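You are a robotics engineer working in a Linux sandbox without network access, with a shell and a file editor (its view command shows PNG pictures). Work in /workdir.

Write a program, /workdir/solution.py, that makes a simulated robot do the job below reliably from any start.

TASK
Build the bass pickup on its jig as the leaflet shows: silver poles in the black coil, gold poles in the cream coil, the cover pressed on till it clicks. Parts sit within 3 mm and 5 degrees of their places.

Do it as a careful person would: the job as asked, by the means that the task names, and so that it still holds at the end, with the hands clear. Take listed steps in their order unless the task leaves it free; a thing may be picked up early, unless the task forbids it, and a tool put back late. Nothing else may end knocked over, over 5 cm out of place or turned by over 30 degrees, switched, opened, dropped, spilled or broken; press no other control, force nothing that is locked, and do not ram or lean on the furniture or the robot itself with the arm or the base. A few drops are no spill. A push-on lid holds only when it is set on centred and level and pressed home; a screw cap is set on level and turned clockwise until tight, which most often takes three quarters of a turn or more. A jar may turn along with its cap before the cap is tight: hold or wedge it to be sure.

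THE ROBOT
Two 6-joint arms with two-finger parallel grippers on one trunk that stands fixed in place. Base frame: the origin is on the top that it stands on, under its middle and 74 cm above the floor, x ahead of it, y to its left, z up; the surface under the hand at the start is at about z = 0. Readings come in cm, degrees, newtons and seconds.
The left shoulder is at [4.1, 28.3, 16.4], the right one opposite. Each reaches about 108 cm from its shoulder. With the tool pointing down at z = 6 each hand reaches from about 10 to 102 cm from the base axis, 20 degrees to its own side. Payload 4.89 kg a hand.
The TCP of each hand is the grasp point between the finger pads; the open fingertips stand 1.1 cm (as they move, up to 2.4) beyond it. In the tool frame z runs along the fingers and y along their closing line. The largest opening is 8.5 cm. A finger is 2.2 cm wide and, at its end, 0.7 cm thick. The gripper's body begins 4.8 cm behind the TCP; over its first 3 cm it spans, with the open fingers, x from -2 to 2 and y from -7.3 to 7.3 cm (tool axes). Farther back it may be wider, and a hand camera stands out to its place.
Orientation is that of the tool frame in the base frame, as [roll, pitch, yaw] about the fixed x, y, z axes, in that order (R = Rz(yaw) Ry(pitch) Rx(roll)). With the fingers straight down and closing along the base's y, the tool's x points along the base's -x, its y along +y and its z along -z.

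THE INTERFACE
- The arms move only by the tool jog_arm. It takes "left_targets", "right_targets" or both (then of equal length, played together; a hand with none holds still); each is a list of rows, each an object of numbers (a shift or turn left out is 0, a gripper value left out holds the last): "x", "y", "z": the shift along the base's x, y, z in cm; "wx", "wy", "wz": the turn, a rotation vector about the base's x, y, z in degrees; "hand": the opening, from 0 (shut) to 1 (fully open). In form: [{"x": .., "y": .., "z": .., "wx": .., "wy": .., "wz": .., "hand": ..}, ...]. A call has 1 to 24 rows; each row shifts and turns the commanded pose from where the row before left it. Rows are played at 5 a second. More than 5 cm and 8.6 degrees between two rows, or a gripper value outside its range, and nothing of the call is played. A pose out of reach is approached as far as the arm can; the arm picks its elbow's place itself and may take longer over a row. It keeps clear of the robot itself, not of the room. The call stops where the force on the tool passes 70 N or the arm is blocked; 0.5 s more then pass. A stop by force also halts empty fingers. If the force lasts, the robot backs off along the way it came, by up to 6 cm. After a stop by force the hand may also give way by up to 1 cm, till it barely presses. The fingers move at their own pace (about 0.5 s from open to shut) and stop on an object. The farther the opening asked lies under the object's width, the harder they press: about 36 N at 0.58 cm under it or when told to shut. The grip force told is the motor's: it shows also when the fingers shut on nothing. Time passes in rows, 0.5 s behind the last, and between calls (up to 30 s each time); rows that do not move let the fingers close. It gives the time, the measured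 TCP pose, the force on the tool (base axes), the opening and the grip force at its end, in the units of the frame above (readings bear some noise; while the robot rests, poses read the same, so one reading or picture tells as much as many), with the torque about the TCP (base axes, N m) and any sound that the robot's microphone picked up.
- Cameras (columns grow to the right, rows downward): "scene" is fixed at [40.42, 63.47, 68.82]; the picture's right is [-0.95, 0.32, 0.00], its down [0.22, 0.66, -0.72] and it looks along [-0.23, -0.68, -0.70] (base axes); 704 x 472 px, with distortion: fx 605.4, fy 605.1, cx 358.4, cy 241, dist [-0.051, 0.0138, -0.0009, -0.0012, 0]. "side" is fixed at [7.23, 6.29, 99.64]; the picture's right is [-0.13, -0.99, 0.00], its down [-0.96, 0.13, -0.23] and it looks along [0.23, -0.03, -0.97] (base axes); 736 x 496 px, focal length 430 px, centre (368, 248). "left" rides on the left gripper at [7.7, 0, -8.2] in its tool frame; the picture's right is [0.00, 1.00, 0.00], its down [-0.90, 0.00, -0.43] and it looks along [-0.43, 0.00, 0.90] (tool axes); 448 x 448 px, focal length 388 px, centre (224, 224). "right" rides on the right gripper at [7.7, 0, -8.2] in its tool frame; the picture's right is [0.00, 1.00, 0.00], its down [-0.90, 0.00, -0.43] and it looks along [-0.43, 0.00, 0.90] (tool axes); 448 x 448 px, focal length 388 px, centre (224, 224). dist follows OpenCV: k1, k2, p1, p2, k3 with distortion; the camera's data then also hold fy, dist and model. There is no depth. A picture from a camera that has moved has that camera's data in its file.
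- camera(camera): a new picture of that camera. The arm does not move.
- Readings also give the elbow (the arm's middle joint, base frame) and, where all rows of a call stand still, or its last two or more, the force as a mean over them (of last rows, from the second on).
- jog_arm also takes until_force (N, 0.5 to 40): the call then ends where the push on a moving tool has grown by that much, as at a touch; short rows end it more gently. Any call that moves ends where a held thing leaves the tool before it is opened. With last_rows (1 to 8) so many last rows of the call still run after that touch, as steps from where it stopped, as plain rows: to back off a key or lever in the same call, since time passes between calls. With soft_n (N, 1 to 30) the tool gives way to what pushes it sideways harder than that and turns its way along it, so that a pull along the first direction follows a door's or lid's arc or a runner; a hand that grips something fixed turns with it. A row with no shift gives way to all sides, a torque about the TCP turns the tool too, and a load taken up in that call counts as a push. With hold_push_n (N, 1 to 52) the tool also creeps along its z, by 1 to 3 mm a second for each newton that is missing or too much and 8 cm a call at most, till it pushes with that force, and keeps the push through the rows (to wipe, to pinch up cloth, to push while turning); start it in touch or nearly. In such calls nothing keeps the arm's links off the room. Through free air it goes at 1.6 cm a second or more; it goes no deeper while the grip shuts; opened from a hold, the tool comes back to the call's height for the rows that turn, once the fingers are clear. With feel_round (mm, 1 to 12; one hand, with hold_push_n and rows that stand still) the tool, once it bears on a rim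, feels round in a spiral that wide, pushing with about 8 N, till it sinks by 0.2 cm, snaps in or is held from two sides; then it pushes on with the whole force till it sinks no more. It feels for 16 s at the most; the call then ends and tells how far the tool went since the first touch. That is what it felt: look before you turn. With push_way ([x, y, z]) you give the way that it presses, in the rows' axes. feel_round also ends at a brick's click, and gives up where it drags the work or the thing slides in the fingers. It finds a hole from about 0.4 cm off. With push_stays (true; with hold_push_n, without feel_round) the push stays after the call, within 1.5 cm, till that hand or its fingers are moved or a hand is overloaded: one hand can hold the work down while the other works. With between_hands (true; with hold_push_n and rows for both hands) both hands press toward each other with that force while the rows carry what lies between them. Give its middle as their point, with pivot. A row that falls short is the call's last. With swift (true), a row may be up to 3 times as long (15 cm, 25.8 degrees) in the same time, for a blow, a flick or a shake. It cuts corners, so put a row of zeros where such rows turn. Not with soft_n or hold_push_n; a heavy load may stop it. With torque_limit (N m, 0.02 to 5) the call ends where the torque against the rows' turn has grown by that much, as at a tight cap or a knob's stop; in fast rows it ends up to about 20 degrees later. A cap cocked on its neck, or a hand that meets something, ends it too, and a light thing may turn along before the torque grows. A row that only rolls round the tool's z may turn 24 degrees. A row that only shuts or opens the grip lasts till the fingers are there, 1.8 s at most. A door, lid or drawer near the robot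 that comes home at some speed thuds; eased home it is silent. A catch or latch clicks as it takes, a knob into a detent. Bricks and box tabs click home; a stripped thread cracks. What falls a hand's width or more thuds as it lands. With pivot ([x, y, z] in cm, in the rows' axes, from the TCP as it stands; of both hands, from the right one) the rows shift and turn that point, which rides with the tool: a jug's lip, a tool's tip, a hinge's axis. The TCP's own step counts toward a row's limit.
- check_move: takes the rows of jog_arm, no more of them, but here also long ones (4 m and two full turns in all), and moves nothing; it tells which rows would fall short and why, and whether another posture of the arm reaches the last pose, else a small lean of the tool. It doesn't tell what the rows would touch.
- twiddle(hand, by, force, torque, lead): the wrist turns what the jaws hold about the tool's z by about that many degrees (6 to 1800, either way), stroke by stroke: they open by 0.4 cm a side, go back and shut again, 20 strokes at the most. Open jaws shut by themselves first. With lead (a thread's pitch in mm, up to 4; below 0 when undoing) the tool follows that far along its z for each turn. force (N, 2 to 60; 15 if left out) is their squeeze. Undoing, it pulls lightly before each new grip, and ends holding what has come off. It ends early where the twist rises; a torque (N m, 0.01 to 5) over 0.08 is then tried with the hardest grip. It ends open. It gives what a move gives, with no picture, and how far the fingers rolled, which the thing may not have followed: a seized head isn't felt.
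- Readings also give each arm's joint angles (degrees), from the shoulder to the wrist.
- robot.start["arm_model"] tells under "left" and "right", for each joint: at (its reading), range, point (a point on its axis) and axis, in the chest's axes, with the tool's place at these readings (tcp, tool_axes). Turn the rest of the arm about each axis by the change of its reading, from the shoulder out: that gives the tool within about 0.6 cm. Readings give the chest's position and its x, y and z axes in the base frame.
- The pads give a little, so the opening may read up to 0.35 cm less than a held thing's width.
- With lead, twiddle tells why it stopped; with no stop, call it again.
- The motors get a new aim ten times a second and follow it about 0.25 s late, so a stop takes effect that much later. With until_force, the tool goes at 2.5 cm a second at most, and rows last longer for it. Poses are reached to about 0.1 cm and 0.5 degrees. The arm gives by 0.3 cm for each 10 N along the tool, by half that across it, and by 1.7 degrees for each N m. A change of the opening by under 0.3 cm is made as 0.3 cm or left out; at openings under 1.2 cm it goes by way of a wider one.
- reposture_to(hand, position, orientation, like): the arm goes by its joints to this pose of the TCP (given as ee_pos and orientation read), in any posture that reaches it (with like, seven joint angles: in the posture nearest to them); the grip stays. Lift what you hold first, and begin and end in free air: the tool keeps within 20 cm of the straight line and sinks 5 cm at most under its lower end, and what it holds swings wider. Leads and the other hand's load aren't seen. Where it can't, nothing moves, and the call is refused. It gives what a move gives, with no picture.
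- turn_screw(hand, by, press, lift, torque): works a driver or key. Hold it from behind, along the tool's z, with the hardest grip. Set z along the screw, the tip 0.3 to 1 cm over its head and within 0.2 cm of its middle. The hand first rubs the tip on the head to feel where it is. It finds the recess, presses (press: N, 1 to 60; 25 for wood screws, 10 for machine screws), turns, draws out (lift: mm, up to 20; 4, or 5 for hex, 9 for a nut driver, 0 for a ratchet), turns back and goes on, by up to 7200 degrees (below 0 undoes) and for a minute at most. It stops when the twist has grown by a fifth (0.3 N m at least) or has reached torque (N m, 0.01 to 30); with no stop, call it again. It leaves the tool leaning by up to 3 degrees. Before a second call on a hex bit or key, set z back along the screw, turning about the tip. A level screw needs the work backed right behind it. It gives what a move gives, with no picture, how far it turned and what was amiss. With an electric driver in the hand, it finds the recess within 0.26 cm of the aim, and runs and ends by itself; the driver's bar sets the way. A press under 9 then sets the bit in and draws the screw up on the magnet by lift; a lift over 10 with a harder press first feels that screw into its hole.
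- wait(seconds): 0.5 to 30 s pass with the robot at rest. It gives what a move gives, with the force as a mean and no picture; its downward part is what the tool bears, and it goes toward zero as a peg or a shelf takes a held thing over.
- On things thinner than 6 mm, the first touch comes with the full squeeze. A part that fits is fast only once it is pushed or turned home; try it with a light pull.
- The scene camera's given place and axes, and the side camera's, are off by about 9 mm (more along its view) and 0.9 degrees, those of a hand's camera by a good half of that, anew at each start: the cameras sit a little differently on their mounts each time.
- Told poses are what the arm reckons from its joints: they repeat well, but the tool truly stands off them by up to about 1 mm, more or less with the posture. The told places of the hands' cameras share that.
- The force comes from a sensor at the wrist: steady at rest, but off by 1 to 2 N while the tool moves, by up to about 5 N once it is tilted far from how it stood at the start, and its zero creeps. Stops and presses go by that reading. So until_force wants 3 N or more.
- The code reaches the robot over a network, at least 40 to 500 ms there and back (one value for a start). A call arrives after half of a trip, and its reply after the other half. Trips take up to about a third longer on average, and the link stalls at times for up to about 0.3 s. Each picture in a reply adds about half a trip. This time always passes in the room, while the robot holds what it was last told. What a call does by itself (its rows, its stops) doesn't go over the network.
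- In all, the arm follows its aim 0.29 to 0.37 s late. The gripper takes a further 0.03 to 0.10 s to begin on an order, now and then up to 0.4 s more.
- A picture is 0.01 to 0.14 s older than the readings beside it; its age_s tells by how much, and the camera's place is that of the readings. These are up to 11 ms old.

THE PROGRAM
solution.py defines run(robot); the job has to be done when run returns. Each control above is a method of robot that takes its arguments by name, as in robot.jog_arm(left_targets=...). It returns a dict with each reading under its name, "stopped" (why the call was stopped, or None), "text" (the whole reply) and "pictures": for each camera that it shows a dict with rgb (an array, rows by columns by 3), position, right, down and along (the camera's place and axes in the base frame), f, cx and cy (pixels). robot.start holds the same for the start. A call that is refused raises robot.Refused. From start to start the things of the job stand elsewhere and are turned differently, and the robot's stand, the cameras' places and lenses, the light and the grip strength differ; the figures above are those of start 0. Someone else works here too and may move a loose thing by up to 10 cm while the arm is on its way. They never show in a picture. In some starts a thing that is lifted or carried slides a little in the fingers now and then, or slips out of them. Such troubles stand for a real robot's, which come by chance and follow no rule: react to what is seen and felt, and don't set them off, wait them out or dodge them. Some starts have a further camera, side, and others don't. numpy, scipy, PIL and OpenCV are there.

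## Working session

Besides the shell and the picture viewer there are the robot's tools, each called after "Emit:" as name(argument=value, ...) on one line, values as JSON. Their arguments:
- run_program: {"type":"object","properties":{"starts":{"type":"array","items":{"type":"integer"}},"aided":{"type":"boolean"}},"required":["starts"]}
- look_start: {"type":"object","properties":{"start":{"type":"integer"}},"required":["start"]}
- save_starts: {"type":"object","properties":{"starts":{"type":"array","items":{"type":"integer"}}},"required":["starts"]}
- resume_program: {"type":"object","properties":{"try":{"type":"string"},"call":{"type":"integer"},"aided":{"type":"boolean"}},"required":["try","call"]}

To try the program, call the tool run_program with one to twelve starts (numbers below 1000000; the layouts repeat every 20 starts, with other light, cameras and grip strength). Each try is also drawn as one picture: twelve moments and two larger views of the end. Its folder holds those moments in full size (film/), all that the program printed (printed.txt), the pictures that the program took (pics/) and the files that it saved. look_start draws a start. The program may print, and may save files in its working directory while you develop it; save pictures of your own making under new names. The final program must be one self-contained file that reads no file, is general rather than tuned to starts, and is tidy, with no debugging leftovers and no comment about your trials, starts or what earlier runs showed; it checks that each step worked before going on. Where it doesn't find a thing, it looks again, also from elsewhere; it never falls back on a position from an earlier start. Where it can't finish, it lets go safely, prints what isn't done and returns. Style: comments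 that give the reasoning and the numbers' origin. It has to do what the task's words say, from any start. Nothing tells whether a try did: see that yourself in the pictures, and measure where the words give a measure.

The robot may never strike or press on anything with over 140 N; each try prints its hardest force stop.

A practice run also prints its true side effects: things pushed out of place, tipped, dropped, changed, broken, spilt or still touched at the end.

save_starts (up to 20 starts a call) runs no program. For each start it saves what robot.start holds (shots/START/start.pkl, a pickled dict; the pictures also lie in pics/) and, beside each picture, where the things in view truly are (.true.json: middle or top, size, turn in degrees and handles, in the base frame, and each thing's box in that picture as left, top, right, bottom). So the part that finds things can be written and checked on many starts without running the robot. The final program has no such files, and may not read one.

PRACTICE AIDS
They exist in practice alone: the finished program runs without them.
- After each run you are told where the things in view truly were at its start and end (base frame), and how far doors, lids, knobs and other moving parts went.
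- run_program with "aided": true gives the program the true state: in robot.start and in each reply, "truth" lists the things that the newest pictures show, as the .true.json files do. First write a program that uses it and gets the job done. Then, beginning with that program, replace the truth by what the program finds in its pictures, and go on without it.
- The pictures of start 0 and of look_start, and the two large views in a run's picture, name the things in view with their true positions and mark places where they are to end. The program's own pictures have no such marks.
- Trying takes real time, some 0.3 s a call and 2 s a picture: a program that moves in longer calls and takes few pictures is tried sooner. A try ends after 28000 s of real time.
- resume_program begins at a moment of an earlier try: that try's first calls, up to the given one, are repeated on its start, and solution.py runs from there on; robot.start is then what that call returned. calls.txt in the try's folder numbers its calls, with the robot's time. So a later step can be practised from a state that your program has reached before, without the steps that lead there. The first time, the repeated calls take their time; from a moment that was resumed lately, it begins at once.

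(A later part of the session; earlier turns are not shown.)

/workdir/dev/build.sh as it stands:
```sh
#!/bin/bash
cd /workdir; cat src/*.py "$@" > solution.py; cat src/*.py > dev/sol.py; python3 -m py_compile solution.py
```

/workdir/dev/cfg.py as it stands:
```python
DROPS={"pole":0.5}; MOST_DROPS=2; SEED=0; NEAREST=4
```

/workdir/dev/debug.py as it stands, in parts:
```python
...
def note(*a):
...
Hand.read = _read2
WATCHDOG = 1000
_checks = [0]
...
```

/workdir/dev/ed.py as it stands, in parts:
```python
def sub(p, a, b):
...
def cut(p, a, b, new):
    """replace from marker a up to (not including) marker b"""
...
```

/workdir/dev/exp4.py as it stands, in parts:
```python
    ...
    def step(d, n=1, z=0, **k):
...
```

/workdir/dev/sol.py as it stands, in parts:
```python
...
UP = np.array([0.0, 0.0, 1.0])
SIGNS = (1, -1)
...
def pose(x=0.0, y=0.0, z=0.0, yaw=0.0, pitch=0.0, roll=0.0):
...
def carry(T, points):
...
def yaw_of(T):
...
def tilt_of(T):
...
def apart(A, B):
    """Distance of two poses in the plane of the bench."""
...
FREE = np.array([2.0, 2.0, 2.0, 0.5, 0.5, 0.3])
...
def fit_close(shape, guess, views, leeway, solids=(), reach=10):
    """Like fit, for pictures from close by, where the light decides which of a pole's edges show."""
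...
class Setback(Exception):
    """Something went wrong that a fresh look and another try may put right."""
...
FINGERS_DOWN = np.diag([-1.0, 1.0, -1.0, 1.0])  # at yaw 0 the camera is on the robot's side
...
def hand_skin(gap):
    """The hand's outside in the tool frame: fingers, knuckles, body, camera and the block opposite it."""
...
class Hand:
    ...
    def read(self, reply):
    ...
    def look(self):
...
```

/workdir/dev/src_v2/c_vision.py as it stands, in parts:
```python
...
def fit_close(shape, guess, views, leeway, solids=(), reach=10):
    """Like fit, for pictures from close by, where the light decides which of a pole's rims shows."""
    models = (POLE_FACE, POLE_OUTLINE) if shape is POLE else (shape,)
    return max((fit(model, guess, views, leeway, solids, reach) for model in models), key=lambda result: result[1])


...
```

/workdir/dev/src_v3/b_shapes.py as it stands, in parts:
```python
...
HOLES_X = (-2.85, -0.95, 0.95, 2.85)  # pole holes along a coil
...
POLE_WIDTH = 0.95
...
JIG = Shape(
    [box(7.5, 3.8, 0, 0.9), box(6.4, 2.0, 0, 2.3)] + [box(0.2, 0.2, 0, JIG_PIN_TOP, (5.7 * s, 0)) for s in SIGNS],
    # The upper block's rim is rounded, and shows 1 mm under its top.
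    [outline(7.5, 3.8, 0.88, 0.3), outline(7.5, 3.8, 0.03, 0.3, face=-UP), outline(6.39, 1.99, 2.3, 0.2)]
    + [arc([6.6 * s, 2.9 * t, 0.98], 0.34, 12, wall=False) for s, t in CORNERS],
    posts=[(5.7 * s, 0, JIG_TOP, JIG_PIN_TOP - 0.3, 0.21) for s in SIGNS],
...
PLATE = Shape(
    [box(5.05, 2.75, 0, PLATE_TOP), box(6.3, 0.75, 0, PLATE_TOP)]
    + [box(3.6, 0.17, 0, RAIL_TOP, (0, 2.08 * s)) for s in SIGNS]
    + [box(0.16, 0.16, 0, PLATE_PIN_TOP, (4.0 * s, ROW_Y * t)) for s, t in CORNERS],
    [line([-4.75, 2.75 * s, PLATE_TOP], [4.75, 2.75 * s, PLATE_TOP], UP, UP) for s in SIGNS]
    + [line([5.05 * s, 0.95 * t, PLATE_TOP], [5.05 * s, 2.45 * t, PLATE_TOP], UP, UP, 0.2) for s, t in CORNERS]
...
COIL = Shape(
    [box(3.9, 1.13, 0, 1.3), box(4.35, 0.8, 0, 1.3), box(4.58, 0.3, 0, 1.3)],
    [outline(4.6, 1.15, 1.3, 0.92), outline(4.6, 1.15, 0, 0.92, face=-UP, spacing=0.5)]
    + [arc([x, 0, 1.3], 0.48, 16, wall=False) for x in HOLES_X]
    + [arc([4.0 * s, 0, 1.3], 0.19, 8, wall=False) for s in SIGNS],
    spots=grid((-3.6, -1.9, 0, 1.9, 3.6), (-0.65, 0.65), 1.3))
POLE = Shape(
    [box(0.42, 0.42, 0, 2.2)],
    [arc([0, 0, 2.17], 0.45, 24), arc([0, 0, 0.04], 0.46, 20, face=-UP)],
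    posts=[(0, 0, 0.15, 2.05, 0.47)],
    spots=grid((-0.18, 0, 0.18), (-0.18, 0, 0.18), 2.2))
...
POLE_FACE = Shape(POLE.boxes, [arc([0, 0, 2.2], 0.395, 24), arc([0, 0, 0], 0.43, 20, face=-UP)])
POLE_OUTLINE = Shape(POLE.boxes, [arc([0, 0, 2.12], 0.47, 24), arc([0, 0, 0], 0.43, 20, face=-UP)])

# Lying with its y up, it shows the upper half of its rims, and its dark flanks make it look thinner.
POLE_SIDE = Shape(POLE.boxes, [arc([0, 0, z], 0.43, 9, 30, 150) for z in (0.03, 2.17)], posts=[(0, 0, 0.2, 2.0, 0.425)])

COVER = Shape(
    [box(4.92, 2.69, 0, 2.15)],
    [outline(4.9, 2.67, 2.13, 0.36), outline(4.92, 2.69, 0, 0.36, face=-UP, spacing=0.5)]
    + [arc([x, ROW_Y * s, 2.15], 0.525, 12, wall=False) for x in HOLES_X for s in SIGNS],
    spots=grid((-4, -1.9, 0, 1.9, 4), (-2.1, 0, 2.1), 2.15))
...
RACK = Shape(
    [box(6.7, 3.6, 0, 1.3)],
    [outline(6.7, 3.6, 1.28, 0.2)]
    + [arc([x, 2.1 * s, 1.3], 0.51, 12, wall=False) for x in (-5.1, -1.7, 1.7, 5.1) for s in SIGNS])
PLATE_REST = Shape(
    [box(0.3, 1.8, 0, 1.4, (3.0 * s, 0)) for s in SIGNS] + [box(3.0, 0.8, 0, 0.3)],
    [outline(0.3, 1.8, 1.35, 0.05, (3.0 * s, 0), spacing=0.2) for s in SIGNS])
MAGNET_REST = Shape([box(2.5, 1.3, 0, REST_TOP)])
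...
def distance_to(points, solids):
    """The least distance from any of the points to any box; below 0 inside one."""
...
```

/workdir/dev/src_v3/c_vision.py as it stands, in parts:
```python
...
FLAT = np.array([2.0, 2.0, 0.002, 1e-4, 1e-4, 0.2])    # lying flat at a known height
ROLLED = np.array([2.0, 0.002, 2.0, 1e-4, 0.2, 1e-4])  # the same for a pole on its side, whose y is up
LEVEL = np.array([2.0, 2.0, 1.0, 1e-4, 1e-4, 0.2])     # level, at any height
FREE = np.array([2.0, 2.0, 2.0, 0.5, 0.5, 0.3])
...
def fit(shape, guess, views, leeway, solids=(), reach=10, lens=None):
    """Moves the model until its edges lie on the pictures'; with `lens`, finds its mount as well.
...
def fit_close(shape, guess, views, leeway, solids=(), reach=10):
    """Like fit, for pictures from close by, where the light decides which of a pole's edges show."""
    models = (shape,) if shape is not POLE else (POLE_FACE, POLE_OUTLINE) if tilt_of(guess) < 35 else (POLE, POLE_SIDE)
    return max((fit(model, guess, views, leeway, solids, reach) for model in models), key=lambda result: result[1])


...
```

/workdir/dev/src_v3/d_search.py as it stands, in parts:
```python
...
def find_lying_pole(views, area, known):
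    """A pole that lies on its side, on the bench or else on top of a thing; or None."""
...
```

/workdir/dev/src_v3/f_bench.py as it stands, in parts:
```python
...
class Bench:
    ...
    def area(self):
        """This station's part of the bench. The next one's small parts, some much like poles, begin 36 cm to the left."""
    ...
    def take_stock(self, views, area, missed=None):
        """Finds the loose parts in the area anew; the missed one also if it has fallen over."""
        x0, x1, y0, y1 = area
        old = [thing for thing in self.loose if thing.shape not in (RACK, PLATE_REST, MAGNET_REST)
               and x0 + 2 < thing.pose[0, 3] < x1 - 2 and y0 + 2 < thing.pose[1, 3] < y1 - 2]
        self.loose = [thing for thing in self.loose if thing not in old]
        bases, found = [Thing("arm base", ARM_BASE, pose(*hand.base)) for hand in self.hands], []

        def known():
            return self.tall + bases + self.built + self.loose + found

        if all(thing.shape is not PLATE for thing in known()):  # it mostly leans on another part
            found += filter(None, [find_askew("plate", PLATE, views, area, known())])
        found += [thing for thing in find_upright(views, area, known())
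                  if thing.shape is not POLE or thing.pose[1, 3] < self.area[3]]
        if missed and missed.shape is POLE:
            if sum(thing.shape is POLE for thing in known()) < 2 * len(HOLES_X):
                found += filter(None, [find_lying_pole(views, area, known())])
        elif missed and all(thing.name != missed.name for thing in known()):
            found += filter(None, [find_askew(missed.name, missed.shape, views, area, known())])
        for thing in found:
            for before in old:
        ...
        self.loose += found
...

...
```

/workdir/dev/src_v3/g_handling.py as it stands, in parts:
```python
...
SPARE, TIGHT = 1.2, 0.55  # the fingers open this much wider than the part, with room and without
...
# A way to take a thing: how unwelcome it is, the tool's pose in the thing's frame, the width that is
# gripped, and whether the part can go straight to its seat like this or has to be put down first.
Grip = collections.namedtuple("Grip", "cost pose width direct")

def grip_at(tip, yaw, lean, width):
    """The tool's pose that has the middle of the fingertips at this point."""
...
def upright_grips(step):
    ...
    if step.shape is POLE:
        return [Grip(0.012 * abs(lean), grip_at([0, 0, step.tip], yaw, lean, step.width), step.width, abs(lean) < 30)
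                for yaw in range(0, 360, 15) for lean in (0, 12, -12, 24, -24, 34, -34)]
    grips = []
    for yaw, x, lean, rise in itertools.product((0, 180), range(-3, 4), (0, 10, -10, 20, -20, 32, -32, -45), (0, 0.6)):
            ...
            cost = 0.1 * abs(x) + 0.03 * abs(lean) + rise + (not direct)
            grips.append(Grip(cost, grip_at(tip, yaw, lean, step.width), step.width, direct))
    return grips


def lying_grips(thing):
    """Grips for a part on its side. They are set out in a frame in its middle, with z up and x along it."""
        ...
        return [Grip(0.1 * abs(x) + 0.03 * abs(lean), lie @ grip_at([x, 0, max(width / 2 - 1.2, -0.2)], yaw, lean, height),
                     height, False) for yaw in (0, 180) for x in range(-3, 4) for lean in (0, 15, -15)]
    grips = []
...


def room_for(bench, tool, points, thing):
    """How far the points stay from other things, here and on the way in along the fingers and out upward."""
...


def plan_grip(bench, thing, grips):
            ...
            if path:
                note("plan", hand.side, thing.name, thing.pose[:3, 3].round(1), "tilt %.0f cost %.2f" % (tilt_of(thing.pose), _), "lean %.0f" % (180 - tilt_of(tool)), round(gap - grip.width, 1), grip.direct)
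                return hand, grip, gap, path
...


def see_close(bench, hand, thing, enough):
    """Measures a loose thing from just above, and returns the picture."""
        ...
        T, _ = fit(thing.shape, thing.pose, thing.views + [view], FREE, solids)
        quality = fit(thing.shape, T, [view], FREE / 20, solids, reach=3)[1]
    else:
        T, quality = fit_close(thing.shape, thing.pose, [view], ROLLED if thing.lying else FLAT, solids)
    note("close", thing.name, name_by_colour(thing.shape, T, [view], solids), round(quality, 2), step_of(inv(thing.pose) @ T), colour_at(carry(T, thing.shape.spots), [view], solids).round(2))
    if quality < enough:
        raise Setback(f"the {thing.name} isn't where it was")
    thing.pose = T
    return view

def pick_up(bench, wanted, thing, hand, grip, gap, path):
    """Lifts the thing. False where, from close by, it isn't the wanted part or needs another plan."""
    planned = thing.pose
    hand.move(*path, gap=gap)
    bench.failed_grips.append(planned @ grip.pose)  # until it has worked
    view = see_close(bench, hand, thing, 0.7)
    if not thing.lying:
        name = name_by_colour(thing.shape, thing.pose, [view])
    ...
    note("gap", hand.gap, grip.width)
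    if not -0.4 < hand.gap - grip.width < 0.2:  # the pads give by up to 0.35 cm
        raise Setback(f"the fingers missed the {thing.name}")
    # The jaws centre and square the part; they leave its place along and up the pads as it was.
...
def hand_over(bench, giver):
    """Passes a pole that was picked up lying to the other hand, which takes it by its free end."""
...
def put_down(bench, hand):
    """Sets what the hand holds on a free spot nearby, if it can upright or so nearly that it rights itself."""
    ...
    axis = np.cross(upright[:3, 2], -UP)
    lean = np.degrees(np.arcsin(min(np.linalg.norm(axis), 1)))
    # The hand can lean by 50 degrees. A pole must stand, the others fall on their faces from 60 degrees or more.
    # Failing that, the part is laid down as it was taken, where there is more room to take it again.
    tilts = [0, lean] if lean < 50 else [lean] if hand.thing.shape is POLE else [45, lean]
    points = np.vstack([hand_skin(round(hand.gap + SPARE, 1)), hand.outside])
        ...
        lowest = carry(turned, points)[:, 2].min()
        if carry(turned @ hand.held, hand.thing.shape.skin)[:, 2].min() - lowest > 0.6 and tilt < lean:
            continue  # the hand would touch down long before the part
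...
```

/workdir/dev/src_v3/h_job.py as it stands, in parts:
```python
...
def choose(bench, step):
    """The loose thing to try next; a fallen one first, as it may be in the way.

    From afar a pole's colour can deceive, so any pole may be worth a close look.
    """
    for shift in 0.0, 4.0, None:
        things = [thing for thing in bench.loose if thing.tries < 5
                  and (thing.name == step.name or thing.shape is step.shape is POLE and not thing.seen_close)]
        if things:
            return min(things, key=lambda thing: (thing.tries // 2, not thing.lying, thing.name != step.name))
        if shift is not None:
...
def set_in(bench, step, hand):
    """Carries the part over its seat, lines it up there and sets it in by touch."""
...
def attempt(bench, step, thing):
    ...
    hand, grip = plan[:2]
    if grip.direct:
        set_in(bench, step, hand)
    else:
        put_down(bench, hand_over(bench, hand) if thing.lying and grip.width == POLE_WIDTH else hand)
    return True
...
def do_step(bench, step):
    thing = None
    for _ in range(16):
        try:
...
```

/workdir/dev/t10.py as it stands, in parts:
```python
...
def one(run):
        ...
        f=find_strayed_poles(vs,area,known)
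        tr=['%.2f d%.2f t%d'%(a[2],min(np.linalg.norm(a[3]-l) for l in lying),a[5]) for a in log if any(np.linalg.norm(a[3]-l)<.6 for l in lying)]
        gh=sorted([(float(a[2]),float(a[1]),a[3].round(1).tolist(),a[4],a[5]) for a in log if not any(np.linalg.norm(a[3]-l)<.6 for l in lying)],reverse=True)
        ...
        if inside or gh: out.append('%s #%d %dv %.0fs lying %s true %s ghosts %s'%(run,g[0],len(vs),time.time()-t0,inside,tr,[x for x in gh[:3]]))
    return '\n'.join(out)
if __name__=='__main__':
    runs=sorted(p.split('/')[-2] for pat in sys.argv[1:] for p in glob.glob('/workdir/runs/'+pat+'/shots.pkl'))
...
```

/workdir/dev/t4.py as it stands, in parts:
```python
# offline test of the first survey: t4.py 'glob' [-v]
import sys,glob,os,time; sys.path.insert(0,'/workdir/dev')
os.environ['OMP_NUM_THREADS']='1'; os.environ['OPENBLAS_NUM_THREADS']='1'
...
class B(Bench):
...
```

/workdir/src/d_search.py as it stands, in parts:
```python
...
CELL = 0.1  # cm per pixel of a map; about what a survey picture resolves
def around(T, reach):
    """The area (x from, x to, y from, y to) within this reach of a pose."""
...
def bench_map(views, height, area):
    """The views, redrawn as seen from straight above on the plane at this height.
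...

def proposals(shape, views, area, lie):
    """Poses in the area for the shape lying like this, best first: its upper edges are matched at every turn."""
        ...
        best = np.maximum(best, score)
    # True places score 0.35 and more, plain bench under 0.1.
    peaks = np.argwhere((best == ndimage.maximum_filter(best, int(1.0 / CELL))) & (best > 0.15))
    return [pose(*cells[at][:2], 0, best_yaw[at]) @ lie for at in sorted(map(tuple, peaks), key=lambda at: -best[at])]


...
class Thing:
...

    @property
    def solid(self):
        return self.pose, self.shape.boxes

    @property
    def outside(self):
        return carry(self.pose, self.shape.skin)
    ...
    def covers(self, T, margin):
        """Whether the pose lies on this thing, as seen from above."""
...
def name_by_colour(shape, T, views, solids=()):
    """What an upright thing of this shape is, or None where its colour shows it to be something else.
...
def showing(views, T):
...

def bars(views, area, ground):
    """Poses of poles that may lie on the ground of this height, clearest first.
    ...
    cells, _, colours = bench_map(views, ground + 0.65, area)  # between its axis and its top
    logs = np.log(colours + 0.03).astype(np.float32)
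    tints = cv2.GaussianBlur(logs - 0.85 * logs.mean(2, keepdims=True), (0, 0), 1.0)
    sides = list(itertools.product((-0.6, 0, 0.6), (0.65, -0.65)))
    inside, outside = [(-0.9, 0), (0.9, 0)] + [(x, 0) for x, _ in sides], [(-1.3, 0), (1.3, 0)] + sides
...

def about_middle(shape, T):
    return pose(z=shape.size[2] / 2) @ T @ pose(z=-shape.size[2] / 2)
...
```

```bash
cd /workdir && cat > /tmp/e.py <<'EOF'
import sys; sys.path.insert(0,'/workdir/dev')
from ed import *
cut('d_search.py','def bars(','def about_middle','''def find_bars(views, area, ground, enough):
    """Poles that lie on their side on the ground of this height, clearest first.

    A lying pole mirrors its surroundings and has a streak of glare, so its edges mislead. But its
    tint differs from that on all four sides of it, in light as in shadow.
    """
    cells, _, colours = bench_map(views, ground + 0.65, area)  # between its axis and its top
    logs = np.log(colours + 0.03).astype(np.float32)
    tints = cv2.GaussianBlur(logs - 0.85 * logs.mean(2, keepdims=True), (0, 0), 1.0)
    sides = list(itertools.product((-0.6, 0, 0.6), (0.65, -0.65)))
    inside, outside = [(-0.9, 0), (0.9, 0)] + [(x, 0) for x, _ in sides], [(-1.3, 0), (1.3, 0)] + sides

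    def tint_at(yaw, x, y):
        dx, dy, _ = carry(pose(yaw=yaw), [x, y, 0]) / CELL
        return cv2.warpAffine(tints, np.array([[1, 0, -dy], [0, 1, -dx]]), tints.shape[1::-1],
                              borderMode=cv2.BORDER_REPLICATE)

    best, best_yaw = np.zeros(tints.shape[:2]), np.zeros(tints.shape[:2])
    for yaw in range(0, 180, 6):
        inner, outer = (np.array([tint_at(yaw, *spot) for spot in spots]) for spots in (inside, outside))
        steps = np.linalg.norm(inner - outer, axis=3)
        uneven = np.linalg.norm(inner - inner.mean(0), axis=3).max(0)
        # The weakest side tells whether it is a bar at all, the mean of all sides where its middle is.
        score = np.sqrt(np.maximum(steps.min(0) - uneven, 0) * steps.mean(0))
        best_yaw[score > best] = yaw
        best = np.maximum(best, score)
    found = []
    for i, j in peaks(best, 2.0, enough):
        red, green, blue = logs[i - 1:i + 2, j - 1:j + 2].mean((0, 1))
        # Silver is plain white and gold yellow; the bench's wood lies between them, 0.25 to 0.4 warm.
        silver = red - blue < 0.17 and abs(red - green) < 0.1 and green > -0.4
        gold = red - blue > 0.5 and red - green > 0.05 and green > -0.7
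        note("bar", round(ground, 1), round(best[i, j], 2), cells[i, j].round(1), silver, gold, np.round([red - blue, red - green, green], 2)) if silver or gold or len(views) == 1 else 0
        if silver or gold:
            T = pose(*cells[i, j, :2], ground + POLE_WIDTH / 2, best_yaw[i, j] + 90, roll=90) @ pose(z=-1.1)
            found.append(Thing("silver pole" if silver else "gold pole", POLE, T))
    return found


def find_strayed_poles(views, area, known):
    """Poles that lie on their side, on the bench or on top of a thing, or that stand on top of one."""
    x0, x1, y0, y1 = area
    solids, found = [thing.solid for thing in known], []
    grounds = [(thing.pose[2, 3] + thing.shape.boxes[0][1, 2], around(thing.pose, 8.5)) for thing in known
               if thing.shape in (JIG, PLATE, COIL, COVER, RACK, PLATE_REST, MAGNET_REST)
               and x0 < thing.pose[0, 3] < x1 and y0 < thing.pose[1, 3] < y1]
    # Silver on the bench's wood scores 0.15 to 0.25. On things, their own edges can mimic a pole, so more is asked.
    for ground, patch in [(0, area), *grounds]:
        poles = find_bars(views, patch, ground, 0.25 if ground else 0.12)
        for guess in proposals(POLE, views, patch, pose(z=ground))[:12] if ground else []:
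            seen_in = showing(views, guess)
            T, quality = fit(POLE, guess, seen_in, FLAT, solids, reach=4) if len(seen_in) > 1 else (guess, 0)
            name = quality > 0.75 and name_by_colour(POLE, T, seen_in, solids)
            poles += [Thing(name, POLE, T)] if name else []
        for pole in poles:
            axis = carry(pole.pose, np.outer([0.4, 1.1, 1.8], UP))
            borne = not ground or distance_to([[*axis[1, :2], ground]], solids) < 0.05
            if borne and distance_to(axis, solids) > 0.3:
                found.append(pole)
                solids.append(pole.solid)
    return found


''')
sub('c_vision.py','''ROLLED = np.array([2.0, 0.002, 2.0, 1e-4, 0.2, 1e-4])  # the same for a pole on its side, whose y is up
''','')
sub('c_vision.py','''    models = (shape,) if shape is not POLE else (POLE_FACE, POLE_OUTLINE) if tilt_of(guess) < 35 else (POLE, POLE_SIDE)
''','''    models = (POLE_FACE, POLE_OUTLINE) if shape is POLE else (shape,)
''')
cut('b_shapes.py','# Lying with its y up','COVER = Shape','')
sub('d_search.py','''    # True places score 0.35 and more, plain bench under 0.1.
    peaks = np.argwhere((best == ndimage.maximum_filter(best, int(1.0 / CELL))) & (best > 0.15))
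    return [pose(*cells[at][:2], 0, best_yaw[at]) @ lie for at in sorted(map(tuple, peaks), key=lambda at: -best[at])]
''','''    # True places score 0.35 and more, plain bench under 0.1.
    return [pose(*cells[at][:2], 0, best_yaw[at]) @ lie for at in peaks(best, 1.0, 0.15)]
''')
sub('d_search.py','''def proposals(''','''def peaks(scores, width, enough):
    """The cells that score enough, and more than any other in a square of this width; best first."""
    cells = np.argwhere((scores == ndimage.maximum_filter(scores, int(width / CELL))) & (scores > enough))
    return sorted(map(tuple, cells), key=lambda at: -scores[at])


def proposals(''')
sub('d_search.py',"logs[i - 1:i + 2, j - 1:j + 2].mean((0, 1))","logs[i, j]")
sub('d_search.py','''    logs = np.log(colours + 0.03).astype(np.float32)
    tints = cv2.GaussianBlur(logs - 0.85 * logs.mean(2, keepdims=True), (0, 0), 1.0)
''','''    logs = cv2.GaussianBlur(np.log(colours + 0.03).astype(np.float32), (0, 0), 1.0)
    tints = logs - 0.85 * logs.mean(2, keepdims=True)
''')
sub('f_bench.py','''            if sum(thing.shape is POLE for thing in known()) < 2 * len(HOLES_X):
                found += filter(None, [find_lying_pole(views, area, known())])
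''','''            found += find_strayed_poles(views, area, known())
''')
EOF
python3 /tmp/e.py; bash dev/build.sh dev/debug.py; cd dev; python3 - <<'EOF'
s=open('t10.py').read()
i=s.index("        tr=['%.2f"); j=s.index("    return '\\n'.join(out)")
s2=s[:i]+'''        mid=lambda t:carry(t.pose,[0,0,1.1])
        miss=[l.tolist() for l in lying if area[0]+2<l[0]<area[1]-2 and area[2]+2<l[1]<area[3]-2 and not any(np.linalg.norm(mid(t)-l)<.5 for t in f)]
        gh=[(t.name,mid(t).round(1).tolist(),t.lying) for t in f if not any(np.linalg.norm(mid(t)-l)<.5 for l in lying)]
        if lying or gh: out.append('%s #%d %dv %.0fs n%d %s %s'%(run,g[0],len(vs),time.time()-t0,len(f)-len(gh),'MISSED %s'%miss if miss else '',gh or ''))
'''+s[j:]
open('t10.py','w').write(s2)
EOF
time timeout 570 python3 t10.py '014*' '013_start1[138]' 2>&1 | tail -60
```

```text
013_start11 #69 3v 1s n1  
013_start11 #74 3v 2s n1  
013_start11 #81 10v 15s n1  
013_start11 #102 3v 1s n0  
013_start11 #105 10v 15s n1  
013_start11 #116 10v 14s n1  
013_start13 #53 3v 6s n1  
013_start13 #64 10v 16s n1  
013_start18 #45 3v 5s n1  [('silver pole', [27.1, -1.5, 1.4], np.True_)]
013_start18 #62 3v 2s n0  
013_start18 #69 10v 15s n1  
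013_start18 #81 2v 1s n0  
013_start18 #101 3v 1s n0  
013_start18 #104 10v 17s n1  
014_start0 #45 3v 5s n1  
014_start0 #59 3v 4s n1  
014_start0 #63 3v 4s n1  
014_start0 #68 3v 5s n1  
014_start11 #65 3v 2s n1  
014_start11 #74 3v 6s n2  [('gold pole', [12.8, -9.5, 2.6], np.True_)]
014_start11 #78 3v 2s n2  
014_start11 #82 3v 1s n0  
014_start11 #85 10v 16s n2  
014_start11 #97 3v 4s n0  
014_start12 #59 3v 5s n1  
014_start12 #63 3v 4s n0  
014_start12 #68 3v 1s n2  
014_start12 #78 10v 15s n2  
014_start13 #48 3v 6s n1  
014_start13 #53 3v 6s n2  
014_start13 #58 3v 5s n1  [('gold pole', [33.0, 18.6, 1.5], np.True_)]
014_start13 #73 10v 15s n1  
014_start18 #49 3v 2s n1  
014_start18 #54 3v 4s n0  [('gold pole', [30.2, -13.4, 2.6], np.True_)]
014_start18 #64 3v 6s n1  
014_start18 #79 10v 16s n1  
014_start3 #42 3v 4s n0  [('gold pole', [38.1, 0.4, 2.3], np.True_), ('gold pole', [38.1, -6.1, 2.3], np.True_), ('gold pole', [38.1, -2.3, 2.3], np.True_), ('gold pole', [35.7, 13.5, 1.5], np.True_)]
014_start3 #61 3v 4s n1  
014_start3 #69 3v 1s n0  
014_start3 #80 10v 15s n1  
014_start3 #92 1v 1s n0  
real	2m56.084s
user	5m17.599s
sys	0m10.235s
```

```bash
cd /workdir && cat > /tmp/e.py <<'EOF'
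import sys; sys.path.insert(0,'/workdir/dev')
from ed import *
sub('d_search.py','gold = red - blue > 0.5 and red - green > 0.05 and green > -0.7','gold = red - blue > 0.5 and 0.05 < red - green < 0.4 and green > -0.7')
cut('d_search.py','def find_strayed_poles','def about_middle','''def find_strayed_poles(views, area, known):
    """Poles that lie on their side, on the bench or on top of a thing, or that stand on top of one."""
    x0, x1, y0, y1 = area
    # Silver scores 0.15 to 0.25 on the bench's wood. Other things' edges can mimic a pole, so more is asked on them.
    poles, solids = find_bars(views, area, 0, 0.12), [thing.solid for thing in known]
    for thing in known:
        ground = thing.pose[2, 3] + thing.shape.boxes[0][1, 2]
        if thing.shape.size[0] < 5 or thing.shape.size[2] > 4 or thing.lying:
            continue
        if not (x0 < thing.pose[0, 3] < x1 and y0 < thing.pose[1, 3] < y1):
            continue
        patch = around(thing.pose, 8.5)
        on_top = find_bars(views, patch, ground, 0.25)
        for guess in proposals(POLE, views, patch, pose(z=ground))[:12]:
            seen_in = showing(views, guess)
            T, quality = fit(POLE, guess, seen_in, FLAT, solids, reach=4) if len(seen_in) > 1 else (guess, 0)
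            name = quality > 0.75 and name_by_colour(POLE, T, seen_in, solids)
            on_top += [Thing(name, POLE, T)] if name else []
        poles += [pole for pole in on_top if thing.covers(pole.middle, 0)]
    found = []
    for pole in poles:
        if distance_to(carry(pole.pose, np.outer([0.4, 1.1, 1.8], UP)), solids) > 0.3:
            found.append(pole)
            solids.append(pole.solid)
    return found


''')
sub('d_search.py','''    @property
    def lying(self):''','''    @property
    def middle(self):
        return self.pose @ pose(z=self.shape.size[2] / 2)

    @property
    def lying(self):''')
sub('g_handling.py','''# gripped, and whether the part can go straight to its seat like this or has to be put down first.
Grip = collections.namedtuple("Grip", "cost pose width direct")''','''# gripped, and where the part goes next: to its "seat", the "other hand", or a better place on the "bench".
Grip = collections.namedtuple("Grip", "cost pose width goal")''')
sub('g_handling.py','''        return [Grip(0.012 * abs(lean), grip_at([0, 0, step.tip], yaw, lean, step.width), step.width, abs(lean) < 30)
''','''        return [Grip(0.012 * abs(lean), grip_at([0, 0, step.tip], yaw, lean, step.width), step.width,
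                     "seat" if abs(lean) < 30 else "bench")
''')
sub('g_handling.py','''step.width), step.width, direct))''','''step.width), step.width, "seat" if direct else "bench"))''')
cut('g_handling.py','''                     height, False) for yaw in (0, 180) for x in range(-3, 4)''','def room_for','''                     height, "bench") for yaw in (0, 180) for x in range(-3, 4) for lean in (0, 15, -15)]
    # A pole is taken with a corner of the pads. Square across and just short of its middle, that leaves an end
    # free for the other hand. One that has rolled against something is first fetched from there at any angle.
    grips = []
    for yaw, corner, lean in itertools.product(range(0, 360, 5), SIGNS, (0, 15, 30)):
        sine, cosine = abs(pose(yaw=yaw)[[1, 0], 0])
        width, square = POLE_WIDTH * cosine + height * sine, yaw % 180 == 0 and corner > 0 and lean < 30
        tool = grip_at([-0.1 if square else 0.3 * corner, 0, -0.3], 0, -lean * corner, width) @ pose(x=1.1 * corner)
        grips.append(Grip(0.01 * lean + (0 if square else 1.5 + sine * cosine / 2),
                          pose(z=height / 2, roll=-90) @ pose(yaw=90 + yaw) @ tool, width, "other hand" if square else "bench"))
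    return grips


''')
sub('g_handling.py','round(gap - grip.width, 1), grip.direct)','round(gap - grip.width, 1), grip.goal, round(grip.width, 2))')
cut('g_handling.py','''        quality = fit(thing.shape, T, [view], FREE / 20''','''    note("close"''','''        quality = fit(thing.shape, T, [view], FREE / 20, solids, reach=3)[1]
    elif thing.lying:
        bars = find_bars([view], around(thing.middle, 2.5), thing.pose[2, 3] - POLE_WIDTH / 2, 0.12)
        T, quality = (bars[0].pose, 1) if bars else (thing.pose, 0)
        T = T if T[:3, 2] @ thing.pose[:3, 2] > 0 else T @ about_middle(POLE, pose(pitch=180))
    else:
        T, quality = fit_close(thing.shape, thing.pose, [view], FLAT, solids)
''')
sub('g_handling.py','''    planned = thing.pose
    see_close(bench, hand, thing, 0.55)  # it may have been moved while the fingers came down
    if apart(thing.pose, planned) > 0.5:
        raise Setback(f"the {thing.name} has moved")
''','''    if not thing.lying:  # it may have been moved while the fingers came down
        planned = thing.pose
        see_close(bench, hand, thing, 0.55)
        if apart(thing.pose, planned) > 0.5:
            raise Setback(f"the {thing.name} has moved")
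''')
sub('g_handling.py','''    if not -0.4 < hand.gap - grip.width < 0.2:  # the pads give by up to 0.35 cm
''','''    # The pads give by up to 0.35 cm, and a pole that is taken at an angle may turn square between them.
    if not (POLE_WIDTH if thing.shape is POLE else grip.width) - 0.4 < hand.gap < grip.width + 0.3:
''')
sub('g_handling.py','''    lean = np.degrees(np.arcsin(min(np.linalg.norm(axis), 1)))
''','''    lean = 180 - tilt_of(upright)
''')
sub('g_handling.py','''[lean] if hand.thing.shape is POLE else [45, lean]''','''[90] if hand.thing.shape is POLE else [45, 90]''')
sub('g_handling.py','''> 0.6 and tilt < lean:''','''> 0.6 and tilt < tilts[-1]:''')
sub('h_job.py','''    if grip.direct:
        set_in(bench, step, hand)
    else:
        put_down(bench, hand_over(bench, hand) if thing.lying and grip.width == POLE_WIDTH else hand)''','''    if grip.goal == "seat":
        set_in(bench, step, hand)
    else:
        put_down(bench, hand_over(bench, hand) if grip.goal == "other hand" else hand)''')
sub('h_job.py','''    """The loose thing to try next; a fallen one first, as it may be in the way.

    From afar a pole's colour can deceive, so any pole may be worth a close look.
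    """''','''    """The loose thing to try next. From afar a pole's colour can deceive, so any pole may be worth a close look."""''')
sub('h_job.py','''(thing.name == step.name or thing.shape is step.shape is POLE and not thing.seen_close)]''','''(thing.name == step.name or thing.shape is step.shape is POLE and not thing.seen_close)]''')
sub('h_job.py','(thing.tries // 2, not thing.lying, thing.name != step.name)','(thing.tries // 2, thing.name != step.name, thing.lying)')
sub('h_job.py','for _ in range(16):','for _ in range(24):')
EOF
python3 /tmp/e.py; bash dev/build.sh dev/debug.py; cat > dev/t12.py <<'EOF'
# grips for lying poles next to things
from t4 import *
import types
def options(b,thing):
    out=[]; t0=time.time()
    for g in lying_grips(thing):
        tool=thing.pose@g.pose
        if carry(tool, hand_skin(g.width))[:, 2].min() < 0.03: continue
        for spare in SPARE,TIGHT:
            room=room_for(b,tool,hand_skin(g.width+spare),thing)
            if room>0: out.append((round(g.cost+(SPARE-spare)/2-min(room,.6),2),round(room,2),spare,round(g.width,2),g.goal,round(180-tilt_of(tool)),round(yaw_of(tool@FINGERS_DOWN)))); break
    return len(out),sorted(out)[:2],round(time.time()-t0,1)
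def lying(x,y,yaw,z=0): return Thing('p',POLE,pose(x,y,z+.475,yaw+90,roll=90)@pose(z=-1.1))
b=B(pose(29.8,3,0,-90)); b.built.append(Thing('plate',PLATE,pose(29.8,3,2.4,-90)))
print(options(b,lying(29.7,-6,-22)))
for th in (0,8,20,33,45,60,75,90):
    d=1.1*np.sin(np.radians(th))+.475*np.cos(np.radians(th))
    print('jig side',th,options(b,lying(29.8+3.8+d,2,90+th)))
b=B(pose(19.8,3,0,-90)); b.loose=[Thing('r',RACK,pose(18.3,-14.5,0,-90)),Thing('c',COVER,pose(29,-9.9,0,82))]
print(options(b,lying(23.3,-11,-74)))
for th in (0,8,20,33,45,60,75,90):
    d=1.1*np.sin(np.radians(th))+.475*np.cos(np.radians(th))
    print('rack',th,options(b,lying(21.9+d,-18,90+th)))
EOF
cd dev; python3 t12.py
```

```text
(94, [(np.float64(0.24), np.float64(0.08), 0.55, np.float64(0.95), 'other hand', 0, 158), (np.float64(0.45), np.float64(0.03), 0.55, np.float64(0.95), 'other hand', 15, 158)], 3.9)
jig side 0 (2, [(np.float64(1.37), np.float64(0.13), 1.2, np.float64(2.2), 'bench', 0, 0), (np.float64(1.37), np.float64(0.13), 1.2, np.float64(2.2), 'bench', 0, 180)], 4.1)
jig side 8 (10, [(np.float64(1.4), np.float64(0.14), 1.2, np.float64(2.27), 'bench', 0, -177), (np.float64(1.4), np.float64(0.14), 1.2, np.float64(2.27), 'bench', 0, 3)], 4.0)
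jig side 20 (20, [(np.float64(1.19), np.float64(0.47), 1.2, np.float64(2.39), 'bench', 0, -180), (np.float64(1.19), np.float64(0.47), 1.2, np.float64(2.39), 'bench', 0, 0)], 3.7)
jig side 33 (32, [(np.float64(1.18), np.float64(0.56), 1.2, np.float64(2.35), 'bench', 0, -2), (np.float64(1.18), np.float64(0.56), 1.2, np.float64(2.35), 'bench', 0, 178)], 3.8)
jig side 45 (43, [(np.float64(0.27), np.float64(0.05), 0.55, np.float64(0.95), 'other hand', 0, 135), (np.float64(1.15), np.float64(0.76), 1.2, np.float64(2.23), 'bench', 0, 0)], 3.8)
jig side 60 (53, [(np.float64(-0.3), np.float64(0.3), 1.2, np.float64(0.95), 'other hand', 0, 150), (np.float64(0.12), np.float64(0.03), 1.2, np.float64(0.95), 'other hand', 15, 150)], 3.6)
jig side 75 (52, [(-0.6, np.float64(0.64), 1.2, np.float64(0.95), 'other hand', 0, 165), (np.float64(-0.25), np.float64(0.4), 1.2, np.float64(0.95), 'other hand', 15, 165)], 3.6)
jig side 90 (46, [(-0.6, np.float64(1.15), 1.2, np.float64(0.95), 'other hand', 0, 180), (-0.45, np.float64(0.8), 1.2, np.float64(0.95), 'other hand', 15, 180)], 3.7)
(42, [(np.float64(1.06), np.float64(0.64), 1.2, np.float64(2.39), 'bench', 0, -4), (np.float64(1.06), np.float64(0.64), 1.2, np.float64(2.39), 'bench', 0, 176)], 2.6)
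rack 0 (2, [(np.float64(1.38), np.float64(0.12), 1.2, np.float64(2.2), 'bench', 0, 0), (np.float64(1.38), np.float64(0.12), 1.2, np.float64(2.2), 'bench', 0, 180)], 1.9)
rack 8 (4, [(np.float64(1.42), np.float64(0.17), 1.2, np.float64(2.33), 'bench', 0, -2), (np.float64(1.42), np.float64(0.17), 1.2, np.float64(2.33), 'bench', 0, 178)], 2.0)
rack 20 (8, [(np.float64(1.19), np.float64(0.47), 1.2, np.float64(2.39), 'bench', 0, -180), (np.float64(1.19), np.float64(0.47), 1.2, np.float64(2.39), 'bench', 0, 0)], 1.9)
rack 33 (16, [(np.float64(1.2), np.float64(0.54), 1.2, np.float64(2.35), 'bench', 0, -2), (np.float64(1.2), np.float64(0.54), 1.2, np.float64(2.35), 'bench', 0, 178)], 1.9)
rack 45 (26, [(np.float64(1.15), np.float64(0.76), 1.2, np.float64(2.23), 'bench', 0, 0), (np.float64(1.15), np.float64(0.76), 1.2, np.float64(2.23), 'bench', 0, 180)], 1.8)
rack 60 (35, [(np.float64(0.22), np.float64(0.11), 0.55, np.float64(0.95), 'other hand', 0, 150), (np.float64(1.11), np.float64(0.58), 1.2, np.float64(1.79), 'bench', 0, -5)], 1.9)
rack 75 (36, [(np.float64(-0.57), np.float64(0.57), 1.2, np.float64(0.95), 'other hand', 0, 165), (np.float64(-0.16), np.float64(0.31), 1.2, np.float64(0.95), 'other hand', 15, 165)], 1.9)
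rack 90 (30, [(-0.6, np.float64(1.07), 1.2, np.float64(0.95), 'other hand', 0, 180), (-0.45, np.float64(0.83), 1.2, np.float64(0.95), 'other hand', 15, 180)], 1.8)
```

```bash
cd /workdir && cat >> dev/drops.py <<'EOF'
_lying = lying_grips
_nl = [0]
def lying_grips(thing):
    grips = _lying(thing); _nl[0] += 1
    if thing.shape is POLE and _nl[0] in FETCH:
        r = np.random.default_rng(int(abs(thing.pose[0, 3]) * 1000))
        grips = [g._replace(cost=3 * r.random()) for g in grips if g.goal == "bench"]
    return grips
EOF
echo 'DROPS={"pole":0.6}; MOST_DROPS=3; SEED=0; NEAREST=0; FETCH=(1,3)' > dev/cfg.py; sed -i 's/^WATCHDOG = 1000/WATCHDOG = 1300/' dev/debug.py; bash dev/build.sh dev/debug.py dev/cfg.py dev/drops.py
```

```text
(no output)
```

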